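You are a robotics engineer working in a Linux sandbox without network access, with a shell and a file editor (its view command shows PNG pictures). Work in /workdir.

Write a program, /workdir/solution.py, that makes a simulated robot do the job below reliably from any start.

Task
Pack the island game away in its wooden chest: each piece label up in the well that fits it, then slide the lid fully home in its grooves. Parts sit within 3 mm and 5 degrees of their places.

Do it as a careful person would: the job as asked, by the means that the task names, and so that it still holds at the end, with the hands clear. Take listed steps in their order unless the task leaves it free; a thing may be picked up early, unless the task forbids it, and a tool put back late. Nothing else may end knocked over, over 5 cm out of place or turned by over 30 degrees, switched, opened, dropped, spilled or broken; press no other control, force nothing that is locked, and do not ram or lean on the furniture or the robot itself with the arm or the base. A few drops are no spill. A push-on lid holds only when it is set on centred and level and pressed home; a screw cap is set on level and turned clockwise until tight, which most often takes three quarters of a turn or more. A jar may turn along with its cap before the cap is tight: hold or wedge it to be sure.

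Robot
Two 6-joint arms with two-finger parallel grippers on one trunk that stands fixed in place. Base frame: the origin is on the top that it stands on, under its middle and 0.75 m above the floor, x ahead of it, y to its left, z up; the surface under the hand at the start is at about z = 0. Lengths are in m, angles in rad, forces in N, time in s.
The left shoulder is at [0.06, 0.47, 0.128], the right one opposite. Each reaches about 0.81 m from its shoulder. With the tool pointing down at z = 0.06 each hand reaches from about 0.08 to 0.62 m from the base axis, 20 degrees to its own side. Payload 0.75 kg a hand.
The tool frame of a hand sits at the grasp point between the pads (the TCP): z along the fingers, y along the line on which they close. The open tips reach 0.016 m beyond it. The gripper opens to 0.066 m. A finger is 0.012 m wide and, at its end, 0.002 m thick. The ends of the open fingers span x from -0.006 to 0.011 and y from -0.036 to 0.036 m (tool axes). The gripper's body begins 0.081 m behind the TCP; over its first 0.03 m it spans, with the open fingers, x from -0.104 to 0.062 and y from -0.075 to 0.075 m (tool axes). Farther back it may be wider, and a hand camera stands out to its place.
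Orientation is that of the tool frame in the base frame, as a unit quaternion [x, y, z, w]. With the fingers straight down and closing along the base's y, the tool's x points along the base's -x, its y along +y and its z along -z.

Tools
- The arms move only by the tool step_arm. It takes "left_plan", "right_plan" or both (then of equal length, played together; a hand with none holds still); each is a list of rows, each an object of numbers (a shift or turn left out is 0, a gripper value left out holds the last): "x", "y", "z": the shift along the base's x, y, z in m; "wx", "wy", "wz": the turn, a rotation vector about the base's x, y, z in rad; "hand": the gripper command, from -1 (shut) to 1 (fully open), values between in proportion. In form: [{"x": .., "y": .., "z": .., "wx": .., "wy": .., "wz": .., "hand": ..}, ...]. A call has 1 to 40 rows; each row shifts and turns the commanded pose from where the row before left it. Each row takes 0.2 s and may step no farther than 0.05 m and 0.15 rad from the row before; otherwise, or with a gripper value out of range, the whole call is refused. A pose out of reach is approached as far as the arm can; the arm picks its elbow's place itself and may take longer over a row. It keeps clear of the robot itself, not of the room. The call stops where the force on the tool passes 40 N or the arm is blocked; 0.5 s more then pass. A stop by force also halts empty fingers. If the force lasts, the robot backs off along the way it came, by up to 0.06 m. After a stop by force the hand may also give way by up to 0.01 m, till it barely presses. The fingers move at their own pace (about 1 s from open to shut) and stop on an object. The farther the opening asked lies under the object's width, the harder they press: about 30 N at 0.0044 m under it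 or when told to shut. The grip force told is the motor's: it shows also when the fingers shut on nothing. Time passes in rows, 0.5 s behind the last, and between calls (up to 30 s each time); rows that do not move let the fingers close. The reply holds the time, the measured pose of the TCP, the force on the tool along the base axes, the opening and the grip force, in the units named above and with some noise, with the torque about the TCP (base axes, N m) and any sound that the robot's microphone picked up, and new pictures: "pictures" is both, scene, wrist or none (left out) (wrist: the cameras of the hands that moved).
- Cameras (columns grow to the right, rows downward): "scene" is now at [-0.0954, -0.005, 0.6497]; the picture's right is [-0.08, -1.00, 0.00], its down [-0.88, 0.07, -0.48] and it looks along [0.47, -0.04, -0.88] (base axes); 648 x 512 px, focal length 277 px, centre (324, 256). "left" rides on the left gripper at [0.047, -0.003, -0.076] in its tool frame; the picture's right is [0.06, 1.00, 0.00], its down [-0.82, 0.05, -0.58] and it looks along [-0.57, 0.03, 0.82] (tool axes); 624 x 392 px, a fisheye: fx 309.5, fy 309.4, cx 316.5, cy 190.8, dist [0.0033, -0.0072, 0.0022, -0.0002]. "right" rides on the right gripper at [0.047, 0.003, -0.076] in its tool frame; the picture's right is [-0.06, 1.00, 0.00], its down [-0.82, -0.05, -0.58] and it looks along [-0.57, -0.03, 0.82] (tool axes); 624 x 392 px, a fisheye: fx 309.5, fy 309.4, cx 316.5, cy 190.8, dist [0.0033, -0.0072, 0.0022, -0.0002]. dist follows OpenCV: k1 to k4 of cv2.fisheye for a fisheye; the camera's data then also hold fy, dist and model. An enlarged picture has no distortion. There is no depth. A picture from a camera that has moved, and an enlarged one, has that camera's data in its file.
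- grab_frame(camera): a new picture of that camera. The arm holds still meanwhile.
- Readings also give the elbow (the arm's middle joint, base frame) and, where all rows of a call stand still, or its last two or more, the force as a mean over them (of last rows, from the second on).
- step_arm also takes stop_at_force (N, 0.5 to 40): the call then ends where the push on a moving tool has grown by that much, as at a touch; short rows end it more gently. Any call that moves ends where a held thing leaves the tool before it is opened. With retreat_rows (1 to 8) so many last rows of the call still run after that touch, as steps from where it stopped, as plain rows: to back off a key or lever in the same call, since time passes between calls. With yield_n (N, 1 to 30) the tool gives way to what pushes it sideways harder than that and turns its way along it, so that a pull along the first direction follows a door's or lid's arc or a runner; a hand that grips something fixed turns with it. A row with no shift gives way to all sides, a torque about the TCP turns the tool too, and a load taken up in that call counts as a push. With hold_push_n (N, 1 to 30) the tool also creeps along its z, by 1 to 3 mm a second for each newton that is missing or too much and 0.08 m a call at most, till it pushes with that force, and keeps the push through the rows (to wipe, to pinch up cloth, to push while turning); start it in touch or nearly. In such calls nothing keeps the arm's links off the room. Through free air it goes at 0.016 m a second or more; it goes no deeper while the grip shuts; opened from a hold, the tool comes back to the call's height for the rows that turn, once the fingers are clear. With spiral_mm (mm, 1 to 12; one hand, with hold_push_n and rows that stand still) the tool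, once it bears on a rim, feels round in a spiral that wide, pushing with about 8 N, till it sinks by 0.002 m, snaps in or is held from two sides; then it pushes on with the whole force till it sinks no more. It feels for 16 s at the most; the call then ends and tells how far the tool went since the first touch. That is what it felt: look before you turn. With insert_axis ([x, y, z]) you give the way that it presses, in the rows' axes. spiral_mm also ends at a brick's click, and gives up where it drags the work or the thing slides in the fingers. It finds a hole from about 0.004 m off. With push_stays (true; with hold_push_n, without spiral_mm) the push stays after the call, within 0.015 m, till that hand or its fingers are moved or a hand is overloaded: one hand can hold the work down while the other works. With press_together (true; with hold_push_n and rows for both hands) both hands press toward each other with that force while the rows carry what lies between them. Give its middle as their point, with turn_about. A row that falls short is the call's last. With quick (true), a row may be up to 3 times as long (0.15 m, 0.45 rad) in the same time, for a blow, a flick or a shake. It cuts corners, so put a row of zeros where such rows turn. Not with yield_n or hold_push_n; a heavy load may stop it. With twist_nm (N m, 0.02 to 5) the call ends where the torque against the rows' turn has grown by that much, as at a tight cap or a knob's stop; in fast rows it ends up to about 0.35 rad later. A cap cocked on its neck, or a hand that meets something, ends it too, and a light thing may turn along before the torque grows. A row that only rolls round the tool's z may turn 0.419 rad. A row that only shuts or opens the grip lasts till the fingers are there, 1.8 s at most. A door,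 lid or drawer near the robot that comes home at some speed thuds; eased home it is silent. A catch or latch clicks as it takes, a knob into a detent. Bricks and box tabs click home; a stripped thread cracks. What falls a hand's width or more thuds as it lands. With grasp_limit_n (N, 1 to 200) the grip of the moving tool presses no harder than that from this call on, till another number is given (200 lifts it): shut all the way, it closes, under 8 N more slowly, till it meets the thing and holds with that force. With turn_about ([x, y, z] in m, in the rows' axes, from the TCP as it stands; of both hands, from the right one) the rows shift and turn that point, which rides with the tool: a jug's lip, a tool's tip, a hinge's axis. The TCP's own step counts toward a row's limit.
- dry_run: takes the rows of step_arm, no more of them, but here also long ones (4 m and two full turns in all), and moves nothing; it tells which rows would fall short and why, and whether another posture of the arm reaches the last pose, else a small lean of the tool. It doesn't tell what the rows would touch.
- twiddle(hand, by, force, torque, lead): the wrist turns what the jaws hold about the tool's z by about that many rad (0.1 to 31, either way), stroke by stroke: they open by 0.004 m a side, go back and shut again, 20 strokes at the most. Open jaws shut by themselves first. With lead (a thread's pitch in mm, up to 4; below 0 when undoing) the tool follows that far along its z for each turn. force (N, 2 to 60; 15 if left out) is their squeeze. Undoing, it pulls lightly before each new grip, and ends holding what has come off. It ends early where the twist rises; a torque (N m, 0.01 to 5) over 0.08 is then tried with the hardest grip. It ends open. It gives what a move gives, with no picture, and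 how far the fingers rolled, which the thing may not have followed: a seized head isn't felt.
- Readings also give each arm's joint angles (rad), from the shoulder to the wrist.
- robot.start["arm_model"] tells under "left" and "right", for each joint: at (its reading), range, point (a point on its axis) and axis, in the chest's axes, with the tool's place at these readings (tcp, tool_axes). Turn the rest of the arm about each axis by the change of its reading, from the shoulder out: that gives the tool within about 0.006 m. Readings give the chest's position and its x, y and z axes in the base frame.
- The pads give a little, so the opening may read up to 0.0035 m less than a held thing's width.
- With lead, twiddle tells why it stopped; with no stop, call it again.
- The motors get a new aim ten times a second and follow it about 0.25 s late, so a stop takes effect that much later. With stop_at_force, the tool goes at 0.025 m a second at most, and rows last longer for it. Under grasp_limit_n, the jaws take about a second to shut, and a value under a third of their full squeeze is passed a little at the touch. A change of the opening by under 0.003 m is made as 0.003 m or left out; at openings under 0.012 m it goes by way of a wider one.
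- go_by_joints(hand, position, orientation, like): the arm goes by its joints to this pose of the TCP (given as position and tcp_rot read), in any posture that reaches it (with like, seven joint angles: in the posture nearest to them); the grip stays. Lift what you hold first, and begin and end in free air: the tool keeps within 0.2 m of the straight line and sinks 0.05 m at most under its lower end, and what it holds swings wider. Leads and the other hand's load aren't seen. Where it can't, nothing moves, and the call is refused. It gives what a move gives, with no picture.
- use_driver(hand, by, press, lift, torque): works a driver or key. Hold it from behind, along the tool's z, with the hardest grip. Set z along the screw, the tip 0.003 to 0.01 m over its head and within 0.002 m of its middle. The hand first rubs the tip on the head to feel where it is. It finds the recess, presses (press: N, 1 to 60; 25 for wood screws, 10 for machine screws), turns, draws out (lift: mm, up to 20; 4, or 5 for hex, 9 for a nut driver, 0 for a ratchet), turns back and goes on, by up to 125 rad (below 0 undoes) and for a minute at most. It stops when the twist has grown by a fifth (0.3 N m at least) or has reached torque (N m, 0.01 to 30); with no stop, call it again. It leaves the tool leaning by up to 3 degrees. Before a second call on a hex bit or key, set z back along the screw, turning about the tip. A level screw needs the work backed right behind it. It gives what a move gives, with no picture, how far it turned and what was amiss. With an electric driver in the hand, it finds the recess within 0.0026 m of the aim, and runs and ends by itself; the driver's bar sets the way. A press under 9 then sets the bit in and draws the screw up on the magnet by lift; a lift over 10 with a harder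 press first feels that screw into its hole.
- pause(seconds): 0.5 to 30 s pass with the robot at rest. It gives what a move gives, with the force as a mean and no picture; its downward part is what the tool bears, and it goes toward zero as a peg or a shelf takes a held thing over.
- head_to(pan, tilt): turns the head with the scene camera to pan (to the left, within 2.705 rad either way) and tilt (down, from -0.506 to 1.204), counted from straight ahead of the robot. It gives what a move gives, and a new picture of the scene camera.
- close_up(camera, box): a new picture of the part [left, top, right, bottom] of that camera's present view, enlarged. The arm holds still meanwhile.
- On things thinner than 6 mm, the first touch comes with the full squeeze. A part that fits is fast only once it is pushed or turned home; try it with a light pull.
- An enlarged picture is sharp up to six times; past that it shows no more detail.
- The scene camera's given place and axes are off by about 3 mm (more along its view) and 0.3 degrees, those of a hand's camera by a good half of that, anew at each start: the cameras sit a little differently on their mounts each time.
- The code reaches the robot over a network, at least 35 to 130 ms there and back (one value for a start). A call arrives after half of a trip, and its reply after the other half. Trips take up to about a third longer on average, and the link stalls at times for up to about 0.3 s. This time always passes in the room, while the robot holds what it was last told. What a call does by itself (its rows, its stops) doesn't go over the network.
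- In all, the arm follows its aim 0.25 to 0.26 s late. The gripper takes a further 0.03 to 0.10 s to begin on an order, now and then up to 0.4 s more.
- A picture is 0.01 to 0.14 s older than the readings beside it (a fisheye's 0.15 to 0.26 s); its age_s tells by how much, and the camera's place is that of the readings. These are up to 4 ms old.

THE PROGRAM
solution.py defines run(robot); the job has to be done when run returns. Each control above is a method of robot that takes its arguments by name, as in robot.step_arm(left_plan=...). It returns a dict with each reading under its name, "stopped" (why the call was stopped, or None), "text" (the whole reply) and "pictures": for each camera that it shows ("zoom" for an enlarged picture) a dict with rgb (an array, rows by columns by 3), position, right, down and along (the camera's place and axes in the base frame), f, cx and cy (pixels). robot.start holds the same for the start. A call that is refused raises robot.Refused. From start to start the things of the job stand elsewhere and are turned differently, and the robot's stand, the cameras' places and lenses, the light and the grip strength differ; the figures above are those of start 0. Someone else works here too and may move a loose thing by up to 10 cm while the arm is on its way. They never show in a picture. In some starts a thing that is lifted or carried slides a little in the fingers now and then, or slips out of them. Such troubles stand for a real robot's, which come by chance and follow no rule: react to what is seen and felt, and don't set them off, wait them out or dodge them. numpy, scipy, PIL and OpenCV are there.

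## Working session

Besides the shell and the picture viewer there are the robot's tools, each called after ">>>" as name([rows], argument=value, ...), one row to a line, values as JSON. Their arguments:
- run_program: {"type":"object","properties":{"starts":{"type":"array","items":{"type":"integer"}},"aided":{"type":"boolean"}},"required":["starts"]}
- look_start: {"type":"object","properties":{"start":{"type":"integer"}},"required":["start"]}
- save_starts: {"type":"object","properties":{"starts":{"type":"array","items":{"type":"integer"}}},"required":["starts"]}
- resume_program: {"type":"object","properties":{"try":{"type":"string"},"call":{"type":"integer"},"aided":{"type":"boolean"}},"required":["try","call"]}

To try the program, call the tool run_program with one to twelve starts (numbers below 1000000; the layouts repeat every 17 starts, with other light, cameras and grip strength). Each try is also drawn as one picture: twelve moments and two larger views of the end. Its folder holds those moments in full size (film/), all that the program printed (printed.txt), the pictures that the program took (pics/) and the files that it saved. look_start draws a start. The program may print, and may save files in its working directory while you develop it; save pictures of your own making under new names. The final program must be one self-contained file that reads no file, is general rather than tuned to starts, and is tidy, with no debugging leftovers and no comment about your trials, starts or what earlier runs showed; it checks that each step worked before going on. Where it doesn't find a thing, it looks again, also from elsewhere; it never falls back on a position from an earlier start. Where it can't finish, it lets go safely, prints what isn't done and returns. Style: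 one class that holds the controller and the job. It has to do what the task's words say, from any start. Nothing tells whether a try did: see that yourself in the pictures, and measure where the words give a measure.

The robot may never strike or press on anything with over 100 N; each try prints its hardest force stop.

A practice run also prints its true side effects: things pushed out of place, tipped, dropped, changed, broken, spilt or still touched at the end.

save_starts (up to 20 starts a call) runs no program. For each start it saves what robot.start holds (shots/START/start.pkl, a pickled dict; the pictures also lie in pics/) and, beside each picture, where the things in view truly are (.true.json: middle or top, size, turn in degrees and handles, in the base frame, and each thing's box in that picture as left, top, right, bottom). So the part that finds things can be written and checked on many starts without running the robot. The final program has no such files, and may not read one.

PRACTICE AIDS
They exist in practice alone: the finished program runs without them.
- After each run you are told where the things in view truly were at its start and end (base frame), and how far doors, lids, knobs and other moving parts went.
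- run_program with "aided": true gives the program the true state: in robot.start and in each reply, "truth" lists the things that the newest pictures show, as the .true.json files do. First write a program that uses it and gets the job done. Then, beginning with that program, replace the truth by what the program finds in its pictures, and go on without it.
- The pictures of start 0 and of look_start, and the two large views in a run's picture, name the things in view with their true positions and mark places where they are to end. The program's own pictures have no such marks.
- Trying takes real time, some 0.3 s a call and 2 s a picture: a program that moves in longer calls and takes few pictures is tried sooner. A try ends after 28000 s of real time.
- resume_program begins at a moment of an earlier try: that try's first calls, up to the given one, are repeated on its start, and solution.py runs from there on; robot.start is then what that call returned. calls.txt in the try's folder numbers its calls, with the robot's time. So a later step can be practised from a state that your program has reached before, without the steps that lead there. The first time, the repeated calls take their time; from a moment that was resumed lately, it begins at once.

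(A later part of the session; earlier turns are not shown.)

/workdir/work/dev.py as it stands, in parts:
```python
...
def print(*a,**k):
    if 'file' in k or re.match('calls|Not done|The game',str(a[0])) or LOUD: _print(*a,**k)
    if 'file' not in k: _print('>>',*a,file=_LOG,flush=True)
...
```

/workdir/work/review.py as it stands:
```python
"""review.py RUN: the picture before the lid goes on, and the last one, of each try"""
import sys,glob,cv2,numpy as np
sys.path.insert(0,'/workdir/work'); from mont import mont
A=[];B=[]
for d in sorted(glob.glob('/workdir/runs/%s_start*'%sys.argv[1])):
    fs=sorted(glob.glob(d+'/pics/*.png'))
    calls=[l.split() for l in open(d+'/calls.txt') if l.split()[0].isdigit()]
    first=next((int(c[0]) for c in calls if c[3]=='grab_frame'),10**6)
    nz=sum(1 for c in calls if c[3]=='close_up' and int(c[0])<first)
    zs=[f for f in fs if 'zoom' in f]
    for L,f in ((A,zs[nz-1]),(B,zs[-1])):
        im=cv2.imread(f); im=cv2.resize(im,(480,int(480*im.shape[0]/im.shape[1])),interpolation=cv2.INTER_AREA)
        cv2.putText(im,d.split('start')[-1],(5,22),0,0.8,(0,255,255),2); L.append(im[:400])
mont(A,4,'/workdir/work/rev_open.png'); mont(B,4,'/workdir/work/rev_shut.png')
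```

View /workdir/work/rev_open.png

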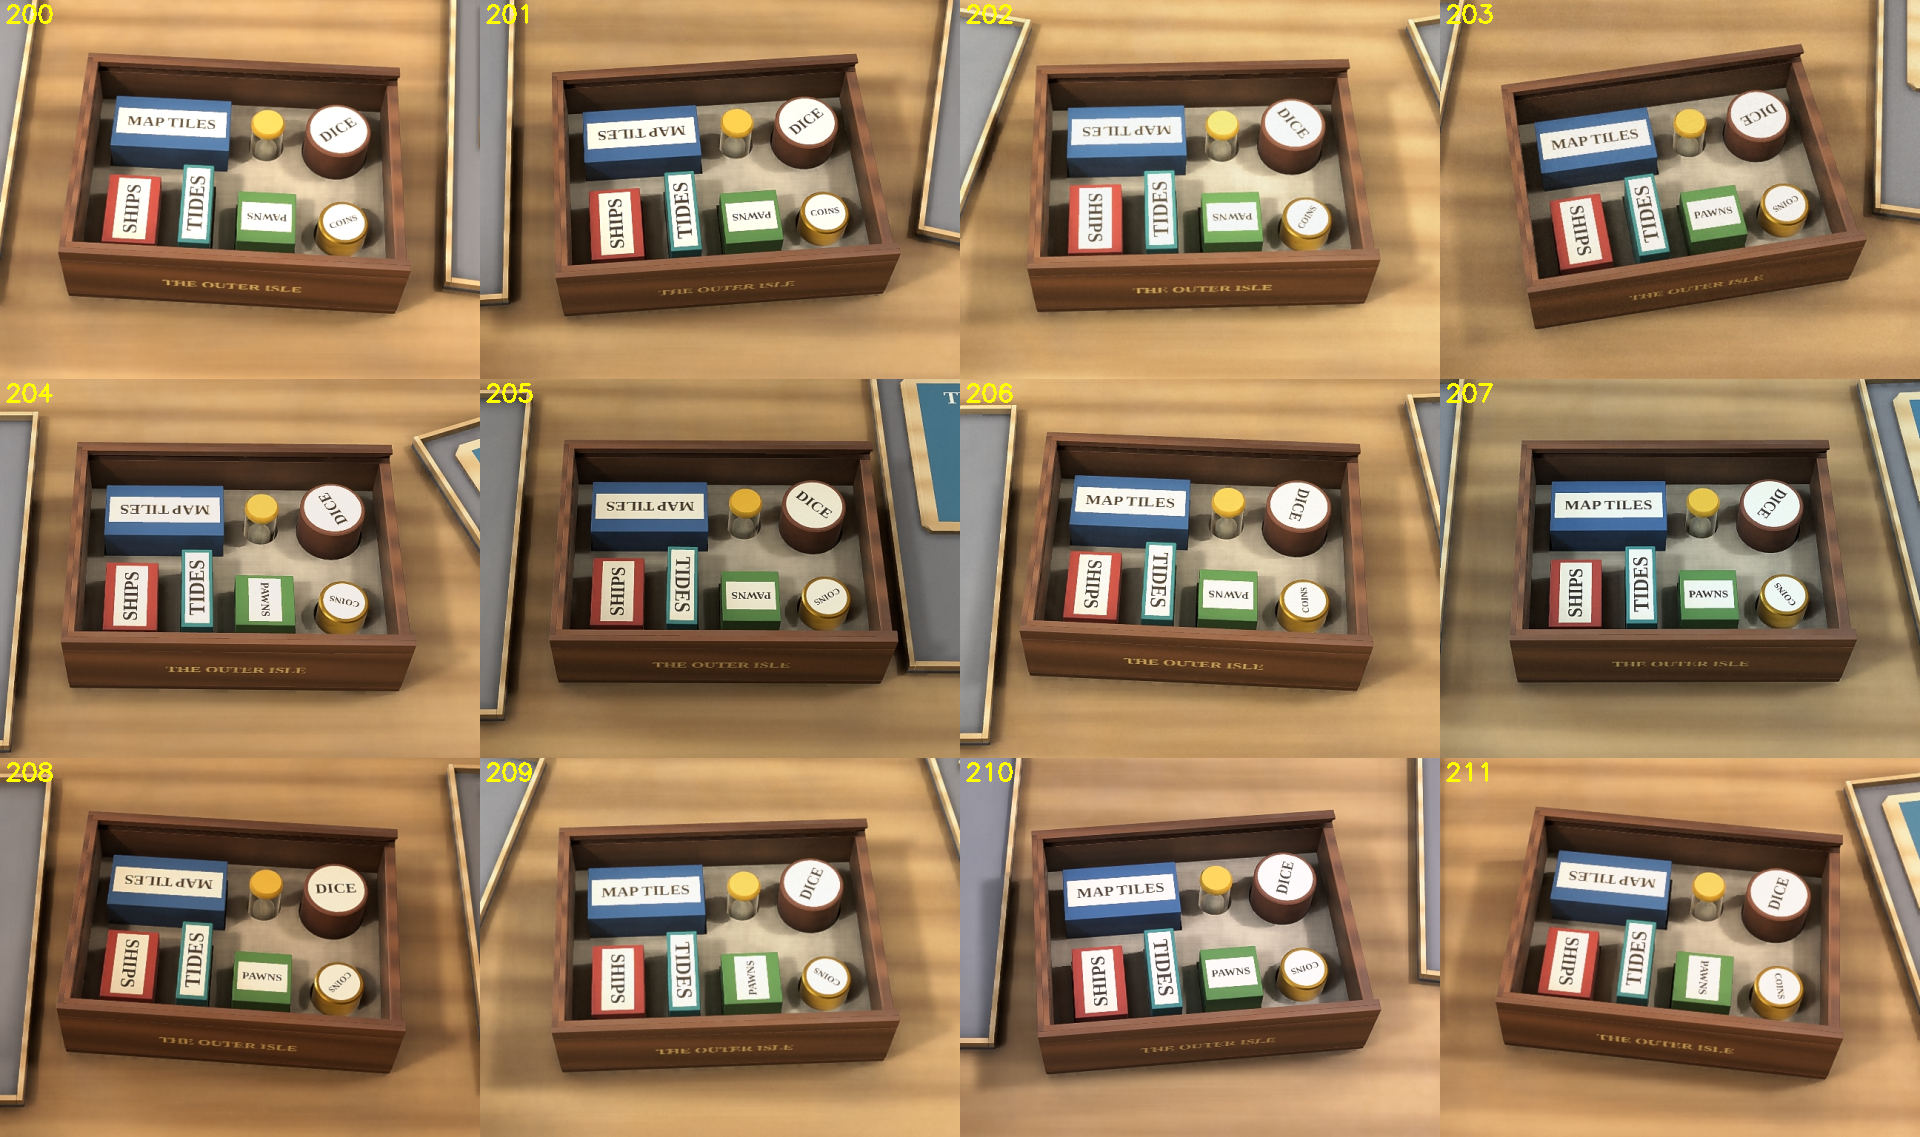

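View /workdir/work/rev_shut.png

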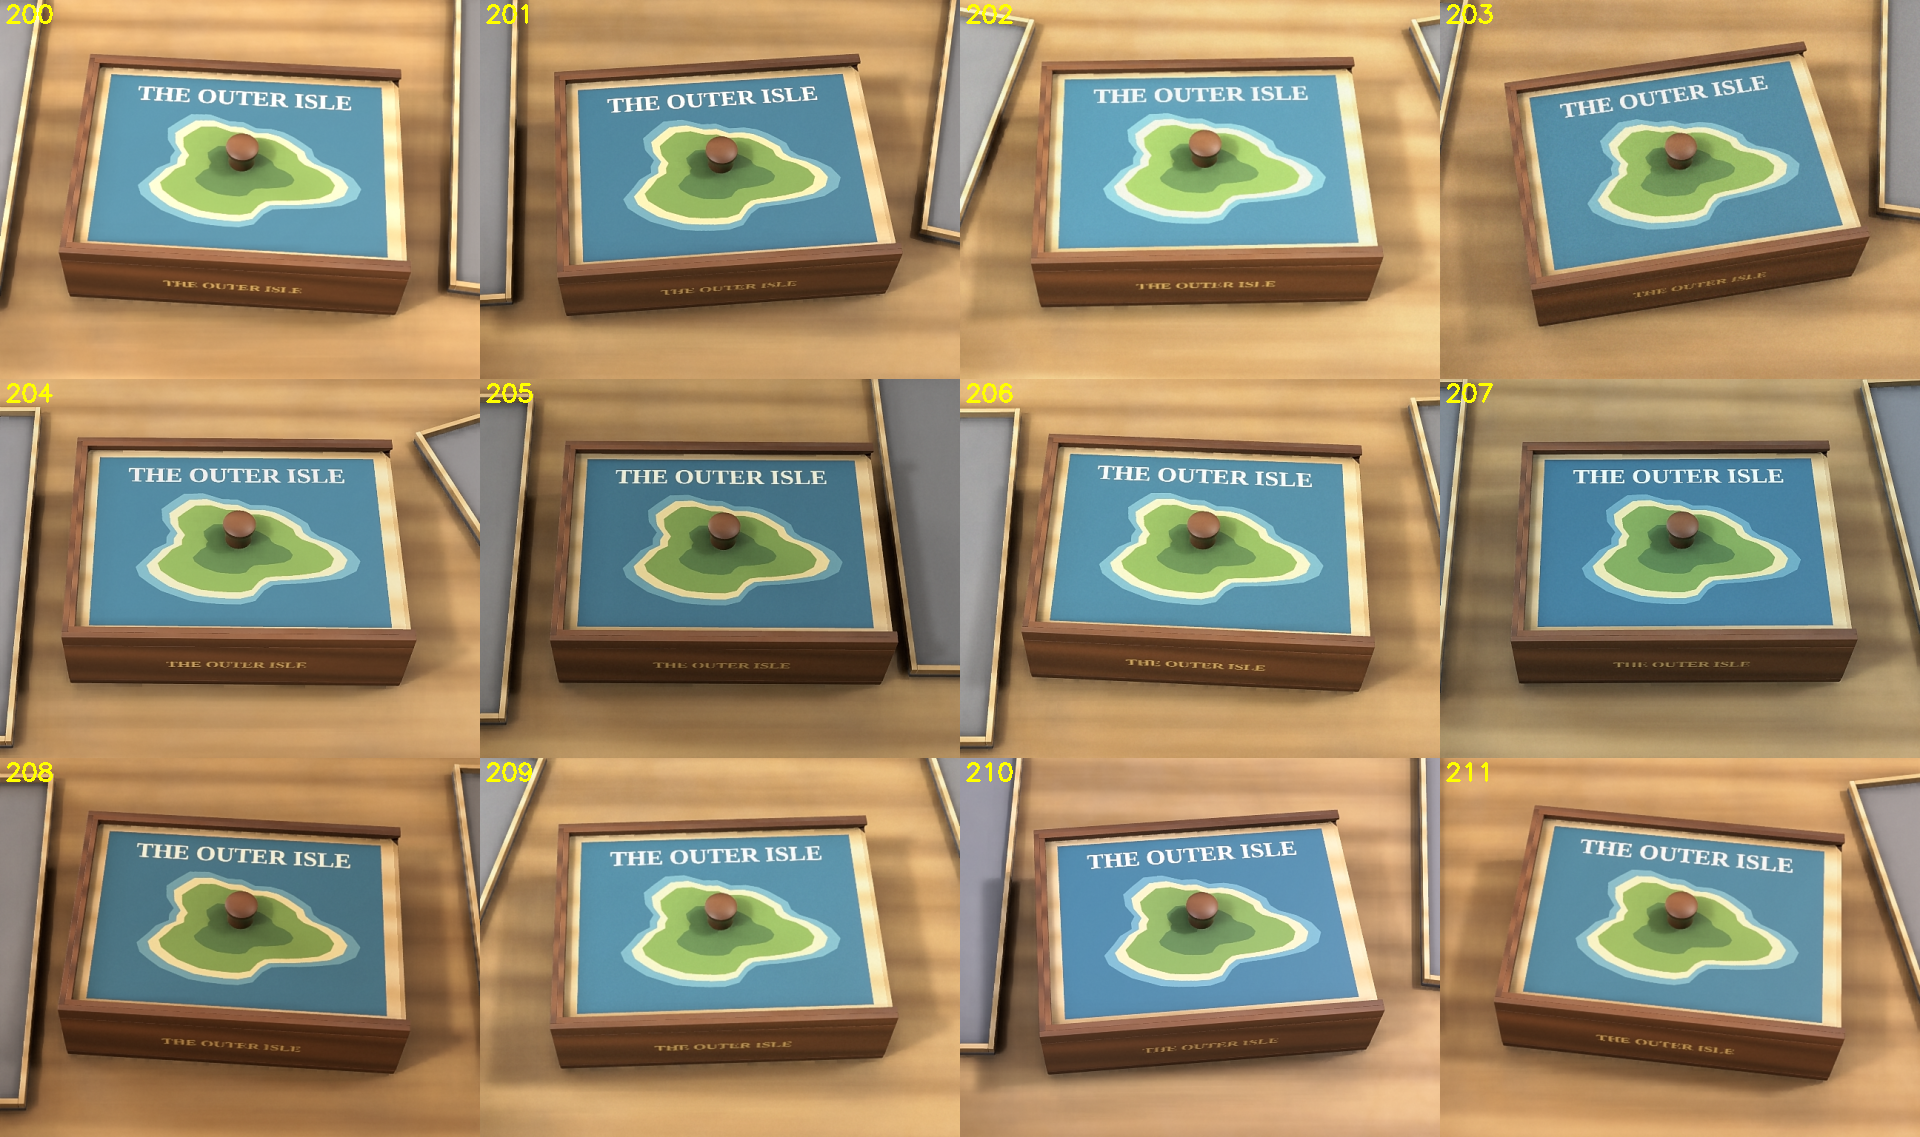

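```bash
cd /workdir && cat > work/ends025.txt <<'E'
200 0.317,-0.026,-94 0.357,0.021,-94 0.348,-0.098 0.354,-0.048 0.288,0.048,-94 0.287,0.003,-94 0.281,-0.044,86 0.278,-0.097 0.317,-0.027,-94
201 0.281,-0.032,-85 0.313,0.021,95 0.322,-0.099 0.322,-0.048 0.242,0.038,-85 0.248,-0.008,-85 0.249,-0.056,95 0.253,-0.108 0.281,-0.033,-85
202 0.319,-0.025,-89 0.354,0.025,91 0.358,-0.094 0.358,-0.044 0.284,0.045,92 0.286,0.001,-89 0.286,-0.048,91 0.286,-0.1 0.32,-0.027,-89
203 0.27,-0.039,-80 0.297,0.017,-81 0.316,-0.103 0.31,-0.052 0.225,0.026,100 0.234,-0.019,-81 0.24,-0.066,-81 0.248,-0.118 0.271,-0.041,-80
204 0.325,-0.039,-91 0.362,0.01,89 0.36,-0.109 0.362,-0.059 0.292,0.032,-91 0.294,-0.013,-91 0.29,-0.059,179 0.289,-0.113 0.324,-0.041,-91
205 0.309,-0.037,-91 0.345,0.012,90 0.344,-0.107 0.347,-0.058 0.277,0.034,-91 0.277,-0.011,88 0.274,-0.058,89 0.274,-0.111 0.309,-0.039,-91
206 0.325,-0.029,-93 0.364,0.018,-93 0.358,-0.101 0.362,-0.052 0.297,0.043,87 0.295,-0.002,87 0.29,-0.049,87 0.286,-0.101 0.325,-0.031,-93
207 0.305,-0.039,-89 0.341,0.011,-89 0.341,-0.107 0.344,-0.058 0.27,0.033,-89 0.272,-0.013,-89 0.27,-0.06,-89 0.272,-0.113 0.305,-0.04,-89
208 0.312,-0.033,-94 0.352,0.014,86 0.344,-0.106 0.349,-0.056 0.285,0.04,86 0.283,-0.005,-94 0.276,-0.052,-94 0.273,-0.105 0.312,-0.035,-94
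209 0.286,-0.023,-88 0.321,0.029,-88 0.324,-0.091 0.324,-0.042 0.251,0.048,92 0.253,0.002,92 0.252,-0.045,2 0.254,-0.097 0.286,-0.025,-88
210 0.273,-0.033,-85 0.305,0.021,-85 0.314,-0.099 0.313,-0.049 0.233,0.035,-85 0.239,-0.009,95 0.241,-0.057,-85 0.245,-0.109 0.274,-0.034,-85
211 0.306,-0.044,-97 0.348,0.002,83 0.333,-0.118 0.341,-0.068 0.281,0.032,84 0.279,-0.015,-97 0.269,-0.061,173 0.263,-0.114 0.306,-0.045,-97
E
cat > work/ends.py <<'E'
import sys,numpy as np
W=[(-50,37),(70,36),(20,38),(-72,-33),(-26,-31),(21,-34),(73,-34),(1.5,0)]
print('mm off:  map dice timer ship tide pawn coin lid | worst turn')
for l in open(sys.argv[1]):
    n,c,*p=l.split(); c=eval(c); a=np.radians(c[2]); R=np.array([[np.cos(a),np.sin(a)],[-np.sin(a),np.cos(a)]])
    p=[eval(q) for q in p]
    print(n,[round(float(np.linalg.norm(R@(np.array(q[:2])-c[:2])*1e3-w)),1) for q,w in zip(p,W)],max(abs((q[2]-c[2]+45)%90-45) for q in p if len(q)>2))
E
python3 work/ends.py work/ends025.txt; ls runs/025_start200/pics | head -40 | tr '\n' ' '; cat start0/pics/000_scene.true.json 2>/dev/null | head -c 1500; ls shots | head -30 | tr '\n' ' '
```

```text
mm off:  map dice timer ship tide pawn coin lid | worst turn
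200 [0.5, 0.3, 0.8, 1.1, 1.3, 0.8, 0.5, 0.5] 0
201 [0.5, 1.0, 1.5, 1.2, 0.8, 0.1, 0.6, 0.5] 0
202 [1.3, 1.8, 0.7, 1.6, 1.6, 1.5, 1.4, 1.1] 1
203 [0.8, 2.1, 0.9, 0.2, 1.0, 0.4, 1.7, 0.9] 1
204 [0.9, 0.7, 0.9, 2.0, 0.7, 0.8, 1.8, 1.1] 0
205 [1.9, 0.7, 0.5, 1.6, 1.6, 0.9, 1.6, 0.5] 1
206 [1.1, 0.7, 1.0, 2.0, 0.7, 0.8, 1.5, 0.5] 0
207 [0.6, 1.8, 0.7, 1.0, 1.6, 1.5, 0.5, 0.5] 0
208 [0.5, 1.2, 0.6, 1.4, 0.1, 0.7, 1.5, 0.5] 0
209 [0.8, 0.8, 0.8, 0.5, 1.1, 0.8, 0.6, 0.5] 0
210 [1.1, 1.1, 0.7, 1.2, 1.2, 0.1, 0.6, 1.0] 0
211 [1.2, 0.2, 0.6, 1.1, 0.8, 0.8, 1.7, 0.5] 1
000_left.json 000_left.png 000_right.json 000_right.png 000_scene.json 000_scene.png 005_scene.json 005_scene.png 006_zoom.json 006_zoom.png 007_zoom.json 007_zoom.png 008_zoom.json 008_zoom.png 009_zoom.json 009_zoom.png 010_zoom.json 010_zoom.png 011_zoom.json 011_zoom.png 012_left.json 012_left.png 014_left.json 014_left.png 015_left.json 015_left.png 019_left.json 019_left.png 024_left.json 024_left.png 026_left.json 026_left.png 027_left.json 027_left.png 031_left.json 031_left.png 033_left.json 033_left.png 037_left.json 037_left.png 0 1 10 11 12 13 14 15 16 2 3 4 5 6 7 8 9 
```

>>> run_program(starts=[212,213,214,215,216,230,231,232,233,234,235,236], aided=false)

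```text
start 212: the program ran to its end; ended at 524 s after 240 calls; force stops 0; side effects: none; picture: runs/026_start212/film.png
truly, at the start (base frame, m): wooden game chest middle [0.314, -0.038, 0.032], turned -83.0 degrees; map tile box middle [0.32, 0.324, 0.025], turned -124.0 degrees; dice cup middle [0.562, 0.195, 0.022], turned 33.0 degrees; sand timer middle [0.289, -0.333, 0.027], turned -141.0 degrees; ship box middle [0.344, 0.204, 0.023], turned -152.0 degrees; tide card box middle [0.307, 0.422, 0.022], turned -92.0 degrees; pawn box middle [0.228, 0.241, 0.022], turned 83.0 degrees; coin tin middle [0.24, -0.405, 0.021], turned 47.0 degrees; sliding lid middle [0.425, -0.377, 0.017], turned -107.0 degrees; parts tray middle [0.34, 0.245, 0.006], turned -90.0 degrees; parts tray middle [0.379, -0.363, 0.006], turned -107.0 degrees
truly, at the end (base frame, m): wooden game chest middle [0.317, -0.034, 0.032], turned -83.0 degrees; map tile box middle [0.348, 0.019, 0.026], turned 97.0 degrees; dice cup middle [0.362, -0.1, 0.028], turned -135.0 degrees; sand timer middle [0.357, -0.049, 0.028], turned -118.0 degrees; ship box middle [0.276, 0.033, 0.024], turned -83.0 degrees; tide card box middle [0.282, -0.011, 0.028], turned -83.0 degrees; pawn box middle [0.285, -0.058, 0.023], turned 97.0 degrees; coin tin middle [0.291, -0.111, 0.022], turned 127.0 degrees; sliding lid middle [0.317, -0.036, 0.065], turned -83.0 degrees; orange walking shorts middle [0.397, -0.712, 0.028], its own corners (two of the hem, then the upper outer ends) [[0.434, -0.735, 0.001], [0.426, -0.641, 0.001], [0.44, -0.628, 0.044], [0.463, -0.754, 0.011]], the middle of its top edge [0.406, -0.629, 0.051], 22% lying open; folded shorts middle [0.122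, -0.751, 0.024], turned -89.0 degrees; folded shorts middle [0.104, -0.766, 0.008], turned -91.0 degrees; parts tray middle [0.379, -0.363, 0.006], turned -107.0 degrees; parts tray middle [0.34, 0.245, 0.006], turned -90.0 degrees
stopped in row 5 (left hand): the held thing left the tool; the commanded pose is now the measured one
The game is packed and the lid is home.

start 213: the program ran to its end; ended at 589 s after 262 calls; force stops 0; side effects: none; picture: runs/026_start213/film.png
truly, at the start (base frame, m): wooden game chest middle [0.355, 0.044, 0.032], turned 93.0 degrees; map tile box middle [0.169, -0.067, 0.02], turned -175.0 degrees; dice cup middle [0.131, 0.087, 0.022], turned 60.0 degrees; sand timer middle [0.506, 0.266, 0.022], turned 53.0 degrees; ship box middle [0.357, -0.208, 0.023], turned 119.0 degrees; tide card box middle [0.185, -0.221, 0.027], turned -121.0 degrees; pawn box middle [0.309, -0.331, 0.022], turned 120.0 degrees; coin tin middle [0.401, 0.43, 0.021], turned 21.0 degrees; sliding lid middle [0.256, 0.349, 0.017], turned 87.0 degrees; parts tray middle [0.288, -0.274, 0.006], turned 84.0 degrees; parts tray middle [0.304, 0.346, 0.006], turned 87.0 degrees
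truly, at the end (base frame, m): wooden game chest middle [0.354, 0.041, 0.032], turned 93.0 degrees; sliding lid middle [0.353, 0.042, 0.065], turned 93.0 degrees; orange walking shorts middle [0.253, 0.712, 0.028], its own corners (two of the hem, then the upper outer ends) [[0.216, 0.735, 0.001], [0.224, 0.641, 0.001], [0.21, 0.628, 0.044], [0.187, 0.754, 0.011]], the middle of its top edge [0.244, 0.629, 0.051], 22% lying open; parts tray middle [0.304, 0.346, 0.006], turned 87.0 degrees; folded shorts middle [0.528, 0.751, 0.024], turned 91.0 degrees; folded shorts middle [0.546, 0.765, 0.008], turned 89.0 degrees; parts tray middle [0.288, -0.274, 0.006], turned 84.0 degrees
the pawn box is not where it was
The game is packed and the lid is home.

start 214: the program ran to its end; ended at 491 s after 241 calls; force stops 0; side effects: none; picture: runs/026_start214/film.png
truly, at the start (base frame, m): wooden game chest middle [0.305, -0.04, 0.032], turned -90.0 degrees; map tile box middle [0.568, 0.238, 0.02], turned 135.0 degrees; dice cup middle [0.606, 0.012, 0.022], turned 109.0 degrees; sand timer middle [0.18, -0.094, 0.022], turned 6.0 degrees; ship box middle [0.429, 0.17, 0.023], turned 158.0 degrees; tide card box middle [0.276, 0.165, 0.027], turned 20.0 degrees; pawn box middle [0.499, 0.035, 0.017], turned 3.0 degrees; coin tin middle [0.254, -0.363, 0.021], turned 80.0 degrees; sliding lid middle [0.393, -0.351, 0.017], turned -100.0 degrees; parts tray middle [0.346, -0.343, 0.006], turned -100.0 degrees; parts tray middle [0.378, 0.244, 0.006], turned -84.0 degrees
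truly, at the end (base frame, m): wooden game chest middle [0.307, -0.037, 0.032], turned -90.0 degrees; map tile box middle [0.344, 0.013, 0.026], turned 90.0 degrees; dice cup middle [0.343, -0.107, 0.028], turned 79.0 degrees; sand timer middle [0.346, -0.058, 0.028], turned 36.0 degrees; ship box middle [0.273, 0.034, 0.024], turned -90.0 degrees; tide card box middle [0.275, -0.01, 0.028], turned 90.0 degrees; pawn box middle [0.272, -0.059, 0.023], turned 90.0 degrees; coin tin middle [0.273, -0.111, 0.022], turned 140.0 degrees; sliding lid middle [0.306, -0.039, 0.065], turned -90.0 degrees; orange walking shorts middle [0.397, -0.712, 0.028], its own corners (two of the hem, then the upper outer ends) [[0.434, -0.735, 0.001], [0.426, -0.641, 0.001], [0.44, -0.628, 0.044], [0.463, -0.754, 0.011]], the middle of its top edge [0.406, -0.629, 0.051], 22% lying open; folded shorts middle [0.122, -0.751, 0.024], turned -89.0 degrees; folded shorts middle [0.104, -0.766, 0.008], turned -91.0 degrees; parts tray middle [0.346, -0.343, 0.006], turned -100.0 degrees; parts tray middle [0.378, 0.244, 0.006], turned -84.0 degrees
The game is packed and the lid is home.

start 215: the program ran to its end; ended at 1054 s after 371 calls; force stops 0; side effects: none; picture: runs/026_start215/film.png
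truly, at the start (base frame, m): wooden game chest middle [0.307, -0.045, 0.032], turned -85.0 degrees; map tile box middle [0.544, 0.363, 0.02], turned 89.0 degrees; dice cup middle [0.563, 0.272, 0.022], turned 143.0 degrees; sand timer middle [0.257, -0.52, 0.022], turned 13.0 degrees; ship box middle [0.561, 0.101, 0.018], turned 69.0 degrees; tide card box middle [0.139, 0.215, 0.022], turned -73.0 degrees; pawn box middle [0.44, 0.263, 0.022], turned -3.0 degrees; coin tin middle [0.12, -0.089, 0.016], turned 44.0 degrees; sliding lid middle [0.388, -0.325, 0.017], turned -90.0 degrees; parts tray middle [0.34, -0.325, 0.006], turned -90.0 degrees; parts tray middle [0.34, 0.245, 0.006], turned -90.0 degrees
truly, at the end (base frame, m): wooden game chest middle [0.309, -0.044, 0.032], turned -85.0 degrees; map tile box middle [0.342, 0.009, 0.026], turned 95.0 degrees; dice cup middle [0.351, -0.11, 0.028], turned 56.0 degrees; sand timer middle [0.349, -0.06, 0.028], turned 79.0 degrees; ship box middle [0.269, 0.025, 0.024], turned 94.0 degrees; tide card box middle [0.275, -0.022, 0.028], turned -85.0 degrees; pawn box middle [0.277, -0.067, 0.023], turned -85.0 degrees; coin tin middle [0.282, -0.12, 0.022], turned 64.0 degrees; sliding lid middle [0.309, -0.046, 0.065], turned -85.0 degrees; orange walking shorts middle [0.397, -0.712, 0.028], its own corners (two of the hem, then the upper outer ends) [[0.434, -0.735, 0.001], [0.426, -0.641, 0.001], [0.44, -0.628, 0.044], [0.463, -0.754, 0.011]], the middle of its top edge [0.406, -0.629, 0.051], 22% lying open; folded shorts middle [0.122, -0.751, 0.024], turned -89.0 degrees; folded shorts middle [0.104, -0.766, 0.008], turned -91.0 degrees; parts tray middle [0.34, -0.325, 0.006], turned -90.0 degrees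; parts tray middle [0.34, 0.245, 0.006], turned -90.0 degrees
stopped in row 5 (left hand): the held thing left the tool; the commanded pose is now the measured one
the tide card box is not where it was
stopped in row 5 (right hand): the held thing left the tool; the commanded pose is now the measured one
stopped in row 6 (right hand): the held thing left the tool; the commanded pose is now the measured one
the tide card box is not seen in the hand
The game is packed and the lid is home.

start 216: the program ran to its end; ended at 470 s after 240 calls; force stops 0; side effects: none; picture: runs/026_start216/film.png
truly, at the start (base frame, m): wooden game chest middle [0.317, -0.036, 0.032], turned -90.0 degrees; map tile box middle [0.47, 0.28, 0.025], turned 18.0 degrees; dice cup middle [0.532, -0.081, 0.022], turned -133.0 degrees; sand timer middle [0.268, -0.32, 0.027], turned -158.0 degrees; ship box middle [0.403, 0.369, 0.023], turned -175.0 degrees; tide card box middle [0.13, 0.329, 0.022], turned 90.0 degrees; pawn box middle [0.5, 0.36, 0.022], turned -116.0 degrees; coin tin middle [0.234, -0.42, 0.021], turned -78.0 degrees; sliding lid middle [0.411, -0.351, 0.017], turned -100.0 degrees; parts tray middle [0.375, 0.28, 0.006], turned -103.0 degrees; parts tray middle [0.363, -0.343, 0.006], turned -100.0 degrees
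truly, at the end (base frame, m): wooden game chest middle [0.321, -0.034, 0.032], turned -90.0 degrees; map tile box middle [0.357, 0.016, 0.026], turned -90.0 degrees; dice cup middle [0.357, -0.104, 0.028], turned 130.0 degrees; sand timer middle [0.358, -0.054, 0.028], turned -129.0 degrees; ship box middle [0.287, 0.038, 0.024], turned -90.0 degrees; tide card box middle [0.29, -0.008, 0.028], turned -90.0 degrees; pawn box middle [0.286, -0.055, 0.023], turned -90.0 degrees; coin tin middle [0.286, -0.108, 0.022], turned 29.0 degrees; sliding lid middle [0.321, -0.036, 0.065], turned -90.0 degrees; orange walking shorts middle [0.397, -0.712, 0.028], its own corners (two of the hem, then the upper outer ends) [[0.434, -0.735, 0.001], [0.426, -0.641, 0.001], [0.44, -0.628, 0.044], [0.463, -0.754, 0.011]], the middle of its top edge [0.406, -0.629, 0.051], 22% lying open; folded shorts middle [0.122, -0.751, 0.024], turned -89.0 degrees; folded shorts middle [0.104, -0.766, 0.008], turned -91.0 degrees; parts tray middle [0.363, -0.343, 0.006], turned -100.0 degrees; parts tray middle [0.375, 0.28, 0.006], turned -103.0 degrees
the lid is not where it was
The game is packed and the lid is home.

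start 230: the program ran to its end; ended at 541 s after 231 calls; force stops 0; side effects: none; picture: runs/026_start230/film.png
truly, at the start (base frame, m): wooden game chest middle [0.355, 0.044, 0.032], turned 93.0 degrees; map tile box middle [0.169, -0.067, 0.02], turned -175.0 degrees; dice cup middle [0.131, 0.087, 0.022], turned 60.0 degrees; sand timer middle [0.506, 0.266, 0.022], turned 53.0 degrees; ship box middle [0.357, -0.208, 0.023], turned 119.0 degrees; tide card box middle [0.185, -0.221, 0.027], turned -121.0 degrees; pawn box middle [0.309, -0.331, 0.022], turned 120.0 degrees; coin tin middle [0.401, 0.43, 0.021], turned 21.0 degrees; sliding lid middle [0.256, 0.349, 0.017], turned 87.0 degrees; parts tray middle [0.288, -0.274, 0.006], turned 84.0 degrees; parts tray middle [0.304, 0.346, 0.006], turned 87.0 degrees
truly, at the end (base frame, m): wooden game chest middle [0.356, 0.039, 0.032], turned 92.0 degrees; sliding lid middle [0.355, 0.04, 0.065], turned 92.0 degrees; orange walking shorts middle [0.253, 0.712, 0.028], its own corners (two of the hem, then the upper outer ends) [[0.216, 0.735, 0.001], [0.224, 0.641, 0.001], [0.21, 0.628, 0.044], [0.187, 0.754, 0.011]], the middle of its top edge [0.244, 0.629, 0.051], 22% lying open; parts tray middle [0.304, 0.346, 0.006], turned 87.0 degrees; folded shorts middle [0.528, 0.751, 0.024], turned 91.0 degrees; folded shorts middle [0.546, 0.765, 0.008], turned 89.0 degrees; parts tray middle [0.288, -0.274, 0.006], turned 84.0 degrees
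the ship box is not where it was
The game is packed and the lid is home.

start 231: the program ran to its end; ended at 510 s after 247 calls; force stops 0; side effects: none; picture: runs/026_start231/film.png
truly, at the start (base frame, m): wooden game chest middle [0.305, -0.04, 0.032], turned -90.0 degrees; map tile box middle [0.568, 0.238, 0.02], turned 135.0 degrees; dice cup middle [0.606, 0.013, 0.022], turned 109.0 degrees; sand timer middle [0.18, -0.094, 0.022], turned 6.0 degrees; ship box middle [0.429, 0.17, 0.023], turned 158.0 degrees; tide card box middle [0.276, 0.165, 0.027], turned 20.0 degrees; pawn box middle [0.499, 0.035, 0.017], turned 3.0 degrees; coin tin middle [0.254, -0.363, 0.021], turned 80.0 degrees; sliding lid middle [0.393, -0.351, 0.017], turned -100.0 degrees; parts tray middle [0.378, 0.244, 0.006], turned -84.0 degrees; parts tray middle [0.346, -0.343, 0.006], turned -100.0 degrees
truly, at the end (base frame, m): wooden game chest middle [0.306, -0.035, 0.032], turned -90.0 degrees; map tile box middle [0.343, 0.014, 0.026], turned 90.0 degrees; dice cup middle [0.341, -0.105, 0.028], turned 73.0 degrees; sand timer middle [0.344, -0.055, 0.028], turned -21.0 degrees; ship box middle [0.273, 0.036, 0.024], turned -90.0 degrees; tide card box middle [0.274, -0.009, 0.028], turned 90.0 degrees; pawn box middle [0.27, -0.057, 0.023], turned -90.0 degrees; coin tin middle [0.271, -0.109, 0.022], turned 140.0 degrees; sliding lid middle [0.305, -0.037, 0.065], turned -90.0 degrees; orange walking shorts middle [0.397, -0.712, 0.028], its own corners (two of the hem, then the upper outer ends) [[0.434, -0.735, 0.001], [0.426, -0.641, 0.001], [0.44, -0.628, 0.044], [0.463, -0.754, 0.011]], the middle of its top edge [0.406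, -0.629, 0.051], 22% lying open; folded shorts middle [0.122, -0.751, 0.024], turned -89.0 degrees; folded shorts middle [0.104, -0.765, 0.008], turned -91.0 degrees; parts tray middle [0.346, -0.343, 0.006], turned -100.0 degrees; parts tray middle [0.378, 0.244, 0.006], turned -84.0 degrees
The game is packed and the lid is home.

start 232: the program ran to its end; ended at 528 s after 251 calls; force stops 0; side effects: none; picture: runs/026_start232/film.png
truly, at the start (base frame, m): wooden game chest middle [0.307, -0.045, 0.032], turned -85.0 degrees; map tile box middle [0.544, 0.363, 0.02], turned 89.0 degrees; dice cup middle [0.563, 0.272, 0.022], turned 143.0 degrees; sand timer middle [0.257, -0.52, 0.022], turned 13.0 degrees; ship box middle [0.561, 0.101, 0.018], turned 69.0 degrees; tide card box middle [0.139, 0.215, 0.022], turned -73.0 degrees; pawn box middle [0.44, 0.263, 0.022], turned -3.0 degrees; coin tin middle [0.12, -0.089, 0.016], turned 44.0 degrees; sliding lid middle [0.388, -0.325, 0.017], turned -90.0 degrees; parts tray middle [0.34, 0.245, 0.006], turned -90.0 degrees; parts tray middle [0.34, -0.325, 0.006], turned -90.0 degrees
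truly, at the end (base frame, m): wooden game chest middle [0.312, -0.047, 0.032], turned -85.0 degrees; map tile box middle [0.343, 0.007, 0.026], turned 95.0 degrees; dice cup middle [0.355, -0.113, 0.028], turned 53.0 degrees; sand timer middle [0.351, -0.063, 0.028], turned 78.0 degrees; ship box middle [0.272, 0.021, 0.024], turned 95.0 degrees; tide card box middle [0.278, -0.024, 0.028], turned 95.0 degrees; pawn box middle [0.28, -0.07, 0.023], turned -85.0 degrees; coin tin middle [0.285, -0.124, 0.022], turned 64.0 degrees; sliding lid middle [0.312, -0.048, 0.065], turned -85.0 degrees; orange walking shorts middle [0.397, -0.712, 0.028], its own corners (two of the hem, then the upper outer ends) [[0.434, -0.735, 0.001], [0.426, -0.641, 0.001], [0.44, -0.628, 0.044], [0.463, -0.754, 0.011]], the middle of its top edge [0.406, -0.629, 0.051], 22% lying open; folded shorts middle [0.122, -0.751, 0.024], turned -89.0 degrees; folded shorts middle [0.104, -0.766, 0.008], turned -91.0 degrees; parts tray middle [0.34, -0.325, 0.006], turned -90.0 degrees; parts tray middle [0.34, 0.245, 0.006], turned -90.0 degrees
the lid has moved
the lid is not seen in the hand
The game is packed and the lid is home.

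start 233: the program ran to its end; ended at 423 s after 213 calls; force stops 0; side effects: none; picture: runs/026_start233/film.png
truly, at the start (base frame, m): wooden game chest middle [0.317, -0.036, 0.032], turned -90.0 degrees; map tile box middle [0.47, 0.28, 0.025], turned 18.0 degrees; dice cup middle [0.532, -0.081, 0.022], turned -133.0 degrees; sand timer middle [0.268, -0.32, 0.027], turned -158.0 degrees; ship box middle [0.403, 0.369, 0.023], turned -175.0 degrees; tide card box middle [0.13, 0.329, 0.022], turned 90.0 degrees; pawn box middle [0.5, 0.36, 0.022], turned -116.0 degrees; coin tin middle [0.234, -0.42, 0.021], turned -78.0 degrees; sliding lid middle [0.411, -0.351, 0.017], turned -100.0 degrees; parts tray middle [0.375, 0.28, 0.006], turned -103.0 degrees; parts tray middle [0.363, -0.343, 0.006], turned -100.0 degrees
truly, at the end (base frame, m): wooden game chest middle [0.32, -0.035, 0.032], turned -90.0 degrees; map tile box middle [0.357, 0.014, 0.026], turned -90.0 degrees; dice cup middle [0.357, -0.105, 0.028], turned -129.0 degrees; sand timer middle [0.359, -0.055, 0.028], turned -129.0 degrees; ship box middle [0.286, 0.036, 0.024], turned -90.0 degrees; tide card box middle [0.289, -0.009, 0.028], turned -90.0 degrees; pawn box middle [0.286, -0.055, 0.023], turned 180.0 degrees; coin tin middle [0.286, -0.109, 0.022], turned 1.0 degrees; sliding lid middle [0.321, -0.037, 0.065], turned -90.0 degrees; orange walking shorts middle [0.397, -0.712, 0.028], its own corners (two of the hem, then the upper outer ends) [[0.434, -0.735, 0.001], [0.426, -0.641, 0.001], [0.44, -0.628, 0.044], [0.463, -0.754, 0.011]], the middle of its top edge [0.406, -0.629, 0.051], 22% lying open; folded shorts middle [0.122, -0.751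, 0.024], turned -89.0 degrees; folded shorts middle [0.104, -0.766, 0.008], turned -91.0 degrees; parts tray middle [0.363, -0.343, 0.006], turned -100.0 degrees; parts tray middle [0.375, 0.28, 0.006], turned -103.0 degrees
The game is packed and the lid is home.

start 234: the program ran to its end; ended at 498 s after 244 calls; force stops 0; side effects: none; picture: runs/026_start234/film.png
truly, at the start (base frame, m): wooden game chest middle [0.314, -0.03, 0.032], turned -93.0 degrees; map tile box middle [0.471, 0.323, 0.025], turned -92.0 degrees; dice cup middle [0.569, 0.064, 0.022], turned 45.0 degrees; sand timer middle [0.248, -0.393, 0.027], turned 25.0 degrees; ship box middle [0.395, 0.188, 0.023], turned -155.0 degrees; tide card box middle [0.553, 0.203, 0.022], turned -57.0 degrees; pawn box middle [0.403, 0.312, 0.022], turned 55.0 degrees; coin tin middle [0.152, -0.101, 0.016], turned -119.0 degrees; sliding lid middle [0.415, -0.333, 0.017], turned -99.0 degrees; parts tray middle [0.379, 0.271, 0.006], turned -92.0 degrees; parts tray middle [0.368, -0.325, 0.006], turned -99.0 degrees
truly, at the end (base frame, m): wooden game chest middle [0.319, -0.027, 0.032], turned -94.0 degrees; map tile box middle [0.358, 0.021, 0.026], turned 86.0 degrees; dice cup middle [0.351, -0.1, 0.028], turned -23.0 degrees; sand timer middle [0.355, -0.049, 0.028], turned 67.0 degrees; ship box middle [0.29, 0.047, 0.024], turned -94.0 degrees; tide card box middle [0.289, 0.001, 0.028], turned -94.0 degrees; pawn box middle [0.283, -0.045, 0.023], turned 86.0 degrees; coin tin middle [0.28, -0.098, 0.022], turned -106.0 degrees; sliding lid middle [0.319, -0.028, 0.065], turned -94.0 degrees; orange walking shorts middle [0.397, -0.712, 0.028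], its own corners (two of the hem, then the upper outer ends) [[0.434, -0.735, 0.001], [0.426, -0.641, 0.001], [0.44, -0.628, 0.044], [0.463, -0.754, 0.011]], the middle of its top edge [0.406, -0.629, 0.051], 22% lying open; folded shorts middle [0.122, -0.751, 0.024], turned -89.0 degrees; folded shorts middle [0.104, -0.766, 0.008], turned -91.0 degrees; parts tray middle [0.368, -0.325, 0.006], turned -99.0 degrees; parts tray middle [0.379, 0.271, 0.006], turned -92.0 degrees
the chest is not where it was
The game is packed and the lid is home.

start 235: the program ran to its end; ended at 524 s after 254 calls; force stops 0; side effects: none; picture: runs/026_start235/film.png
truly, at the start (base frame, m): wooden game chest middle [0.281, -0.033, 0.032], turned -85.0 degrees; map tile box middle [0.402, 0.341, 0.025], turned -141.0 degrees; dice cup middle [0.458, 0.161, 0.027], turned 12.0 degrees; sand timer middle [0.066, -0.112, 0.022], turned 84.0 degrees; ship box middle [0.552, 0.095, 0.018], turned 151.0 degrees; tide card box middle [0.547, 0.287, 0.022], turned 177.0 degrees; pawn box middle [0.311, 0.309, 0.022], turned 65.0 degrees; coin tin middle [0.253, -0.276, 0.021], turned -101.0 degrees; sliding lid middle [0.41, -0.357, 0.017], turned -104.0 degrees; parts tray middle [0.333, 0.257, 0.006], turned -86.0 degrees; parts tray middle [0.363, -0.345, 0.006], turned -104.0 degrees
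truly, at the end (base frame, m): wooden game chest middle [0.283, -0.029, 0.032], turned -86.0 degrees; map tile box middle [0.316, 0.024, 0.026], turned 94.0 degrees; dice cup middle [0.324, -0.096, 0.028], turned -93.0 degrees; sand timer middle [0.322, -0.047, 0.028], turned 57.0 degrees; ship box middle [0.244, 0.039, 0.024], turned -85.0 degrees; tide card box middle [0.25, -0.005, 0.028], turned -85.0 degrees; pawn box middle [0.25, -0.052, 0.023], turned 94.0 degrees; coin tin middle [0.255, -0.106, 0.022], turned -58.0 degrees; sliding lid middle [0.282, -0.031, 0.065], turned -86.0 degrees; orange walking shorts middle [0.397, -0.712, 0.028], its own corners (two of the hem, then the upper outer ends) [[0.434, -0.735, 0.001], [0.426, -0.641, 0.001], [0.44, -0.628, 0.044], [0.463, -0.754, 0.011]], the middle of its top edge [0.406, -0.629, 0.051], 22% lying open; folded shorts middle [0.122, -0.751, 0.024], turned -89.0 degrees; folded shorts middle [0.104, -0.766, 0.008], turned -91.0 degrees; parts tray middle [0.363, -0.345, 0.006], turned -104.0 degrees; parts tray middle [0.333, 0.257, 0.006], turned -86.0 degrees
the dice cup has turned in the fingers
The game is packed and the lid is home.

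start 236: the program ran to its end; ended at 489 s after 226 calls; force stops 0; side effects: none; picture: runs/026_start236/film.png
truly, at the start (base frame, m): wooden game chest middle [0.315, -0.026, 0.032], turned -88.0 degrees; map tile box middle [0.439, 0.277, 0.025], turned 80.0 degrees; dice cup middle [0.595, 0.054, 0.022], turned -43.0 degrees; sand timer middle [0.188, -0.101, 0.022], turned 63.0 degrees; ship box middle [0.125, 0.204, 0.018], turned -39.0 degrees; tide card box middle [0.256, 0.225, 0.027], turned -53.0 degrees; pawn box middle [0.362, 0.163, 0.022], turned 3.0 degrees; coin tin middle [0.259, -0.331, 0.021], turned -77.0 degrees; sliding lid middle [0.42, -0.35, 0.017], turned -78.0 degrees; parts tray middle [0.373, 0.269, 0.006], turned -102.0 degrees; parts tray middle [0.373, -0.36, 0.006], turned -78.0 degrees
truly, at the end (base frame, m): wooden game chest middle [0.319, -0.025, 0.032], turned -88.0 degrees; map tile box middle [0.353, 0.027, 0.026], turned 92.0 degrees; dice cup middle [0.358, -0.094, 0.028], turned -101.0 degrees; sand timer middle [0.358, -0.044, 0.028], turned 51.0 degrees; ship box middle [0.283, 0.045, 0.024], turned 92.0 degrees; tide card box middle [0.286, 0.0, 0.028], turned -88.0 degrees; pawn box middle [0.285, -0.047, 0.023], turned 92.0 degrees; coin tin middle [0.287, -0.1, 0.022], turned -13.0 degrees; sliding lid middle [0.319, -0.027, 0.065], turned -88.0 degrees; orange walking shorts middle [0.397, -0.712, 0.028], its own corners (two of the hem, then the upper outer ends) [[0.434, -0.735, 0.001], [0.426, -0.641, 0.001], [0.44, -0.628, 0.044], [0.463, -0.754, 0.011]], the middle of its top edge [0.406, -0.629, 0.051], 22% lying open; folded shorts middle [0.122, -0.751, 0.024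], turned -89.0 degrees; folded shorts middle [0.104, -0.766, 0.008], turned -91.0 degrees; parts tray middle [0.373, -0.36, 0.006], turned -78.0 degrees; parts tray middle [0.373, 0.269, 0.006], turned -102.0 degrees
The game is packed and the lid is home.
```

```bash
cd /workdir && cat > work/ends026.txt <<'E'
212 0.317,-0.034,-83 0.348,0.019,97 0.362,-0.1 0.357,-0.049 0.276,0.033,-83 0.282,-0.011,-83 0.285,-0.058,97 0.291,-0.111 0.317,-0.036,-83
214 0.307,-0.037,-90 0.344,0.013,90 0.343,-0.107 0.346,-0.058 0.273,0.034,-90 0.275,-0.01,90 0.272,-0.059,90 0.273,-0.111 0.306,-0.039,-90
215 0.309,-0.044,-85 0.342,0.009,95 0.351,-0.11 0.349,-0.06 0.269,0.025,94 0.275,-0.022,-85 0.277,-0.067,-85 0.282,-0.12 0.309,-0.046,-85
216 0.321,-0.034,-90 0.357,0.016,-90 0.357,-0.104 0.358,-0.054 0.287,0.038,-90 0.29,-0.008,-90 0.286,-0.055,-90 0.286,-0.108 0.321,-0.036,-90
231 0.306,-0.035,-90 0.343,0.014,90 0.341,-0.105 0.344,-0.055 0.273,0.036,-90 0.274,-0.009,90 0.27,-0.057,-90 0.271,-0.109 0.305,-0.037,-90
232 0.312,-0.047,-85 0.343,0.007,95 0.355,-0.113 0.351,-0.063 0.272,0.021,95 0.278,-0.024,95 0.28,-0.07,-85 0.285,-0.124 0.312,-0.048,-85
233 0.32,-0.035,-90 0.357,0.014,-90 0.357,-0.105 0.359,-0.055 0.286,0.036,-90 0.289,-0.009,-90 0.286,-0.055,180 0.286,-0.109 0.321,-0.037,-90
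234 0.319,-0.027,-94 0.358,0.021,86 0.351,-0.1 0.355,-0.049 0.29,0.047,-94 0.289,0.001,-94 0.283,-0.045,86 0.28,-0.098 0.319,-0.028,-94
235 0.283,-0.029,-86 0.316,0.024,94 0.324,-0.096 0.322,-0.047 0.244,0.039,-85 0.25,-0.005,-85 0.25,-0.052,94 0.255,-0.106 0.282,-0.031,-86
236 0.319,-0.025,-88 0.353,0.027,92 0.358,-0.094 0.358,-0.044 0.283,0.045,92 0.286,0.0,-88 0.285,-0.047,92 0.287,-0.1 0.319,-0.027,-88
E
python3 work/ends.py work/ends026.txt; python3 work/review.py 026
```

```text
mm off:  map dice timer ship tide pawn coin lid | worst turn
212 [1.2, 1.2, 0.3, 0.7, 1.4, 1.3, 1.2, 0.5] 0
214 [0.0, 0.0, 1.4, 1.4, 1.4, 1.4, 1.0, 1.1] 0
215 [0.5, 0.6, 0.7, 0.9, 1.5, 0.9, 0.6, 0.5] 1
216 [1.0, 0.0, 1.0, 1.0, 0.0, 1.0, 1.4, 0.5] 0
231 [1.0, 1.0, 0.0, 1.0, 1.0, 2.2, 1.4, 1.1] 0
232 [1.8, 1.2, 0.9, 1.2, 0.9, 0.9, 1.4, 0.5] 0
233 [1.0, 1.0, 1.0, 1.4, 0.0, 1.0, 1.0, 1.1] 0
234 [1.6, 1.2, 0.8, 1.1, 0.9, 0.8, 0.5, 0.5] 0
235 [0.7, 0.4, 0.8, 1.9, 0.3, 0.6, 2.0, 1.2] 1
236 [1.4, 0.7, 0.5, 1.0, 1.1, 0.8, 1.0, 0.5] 0
```

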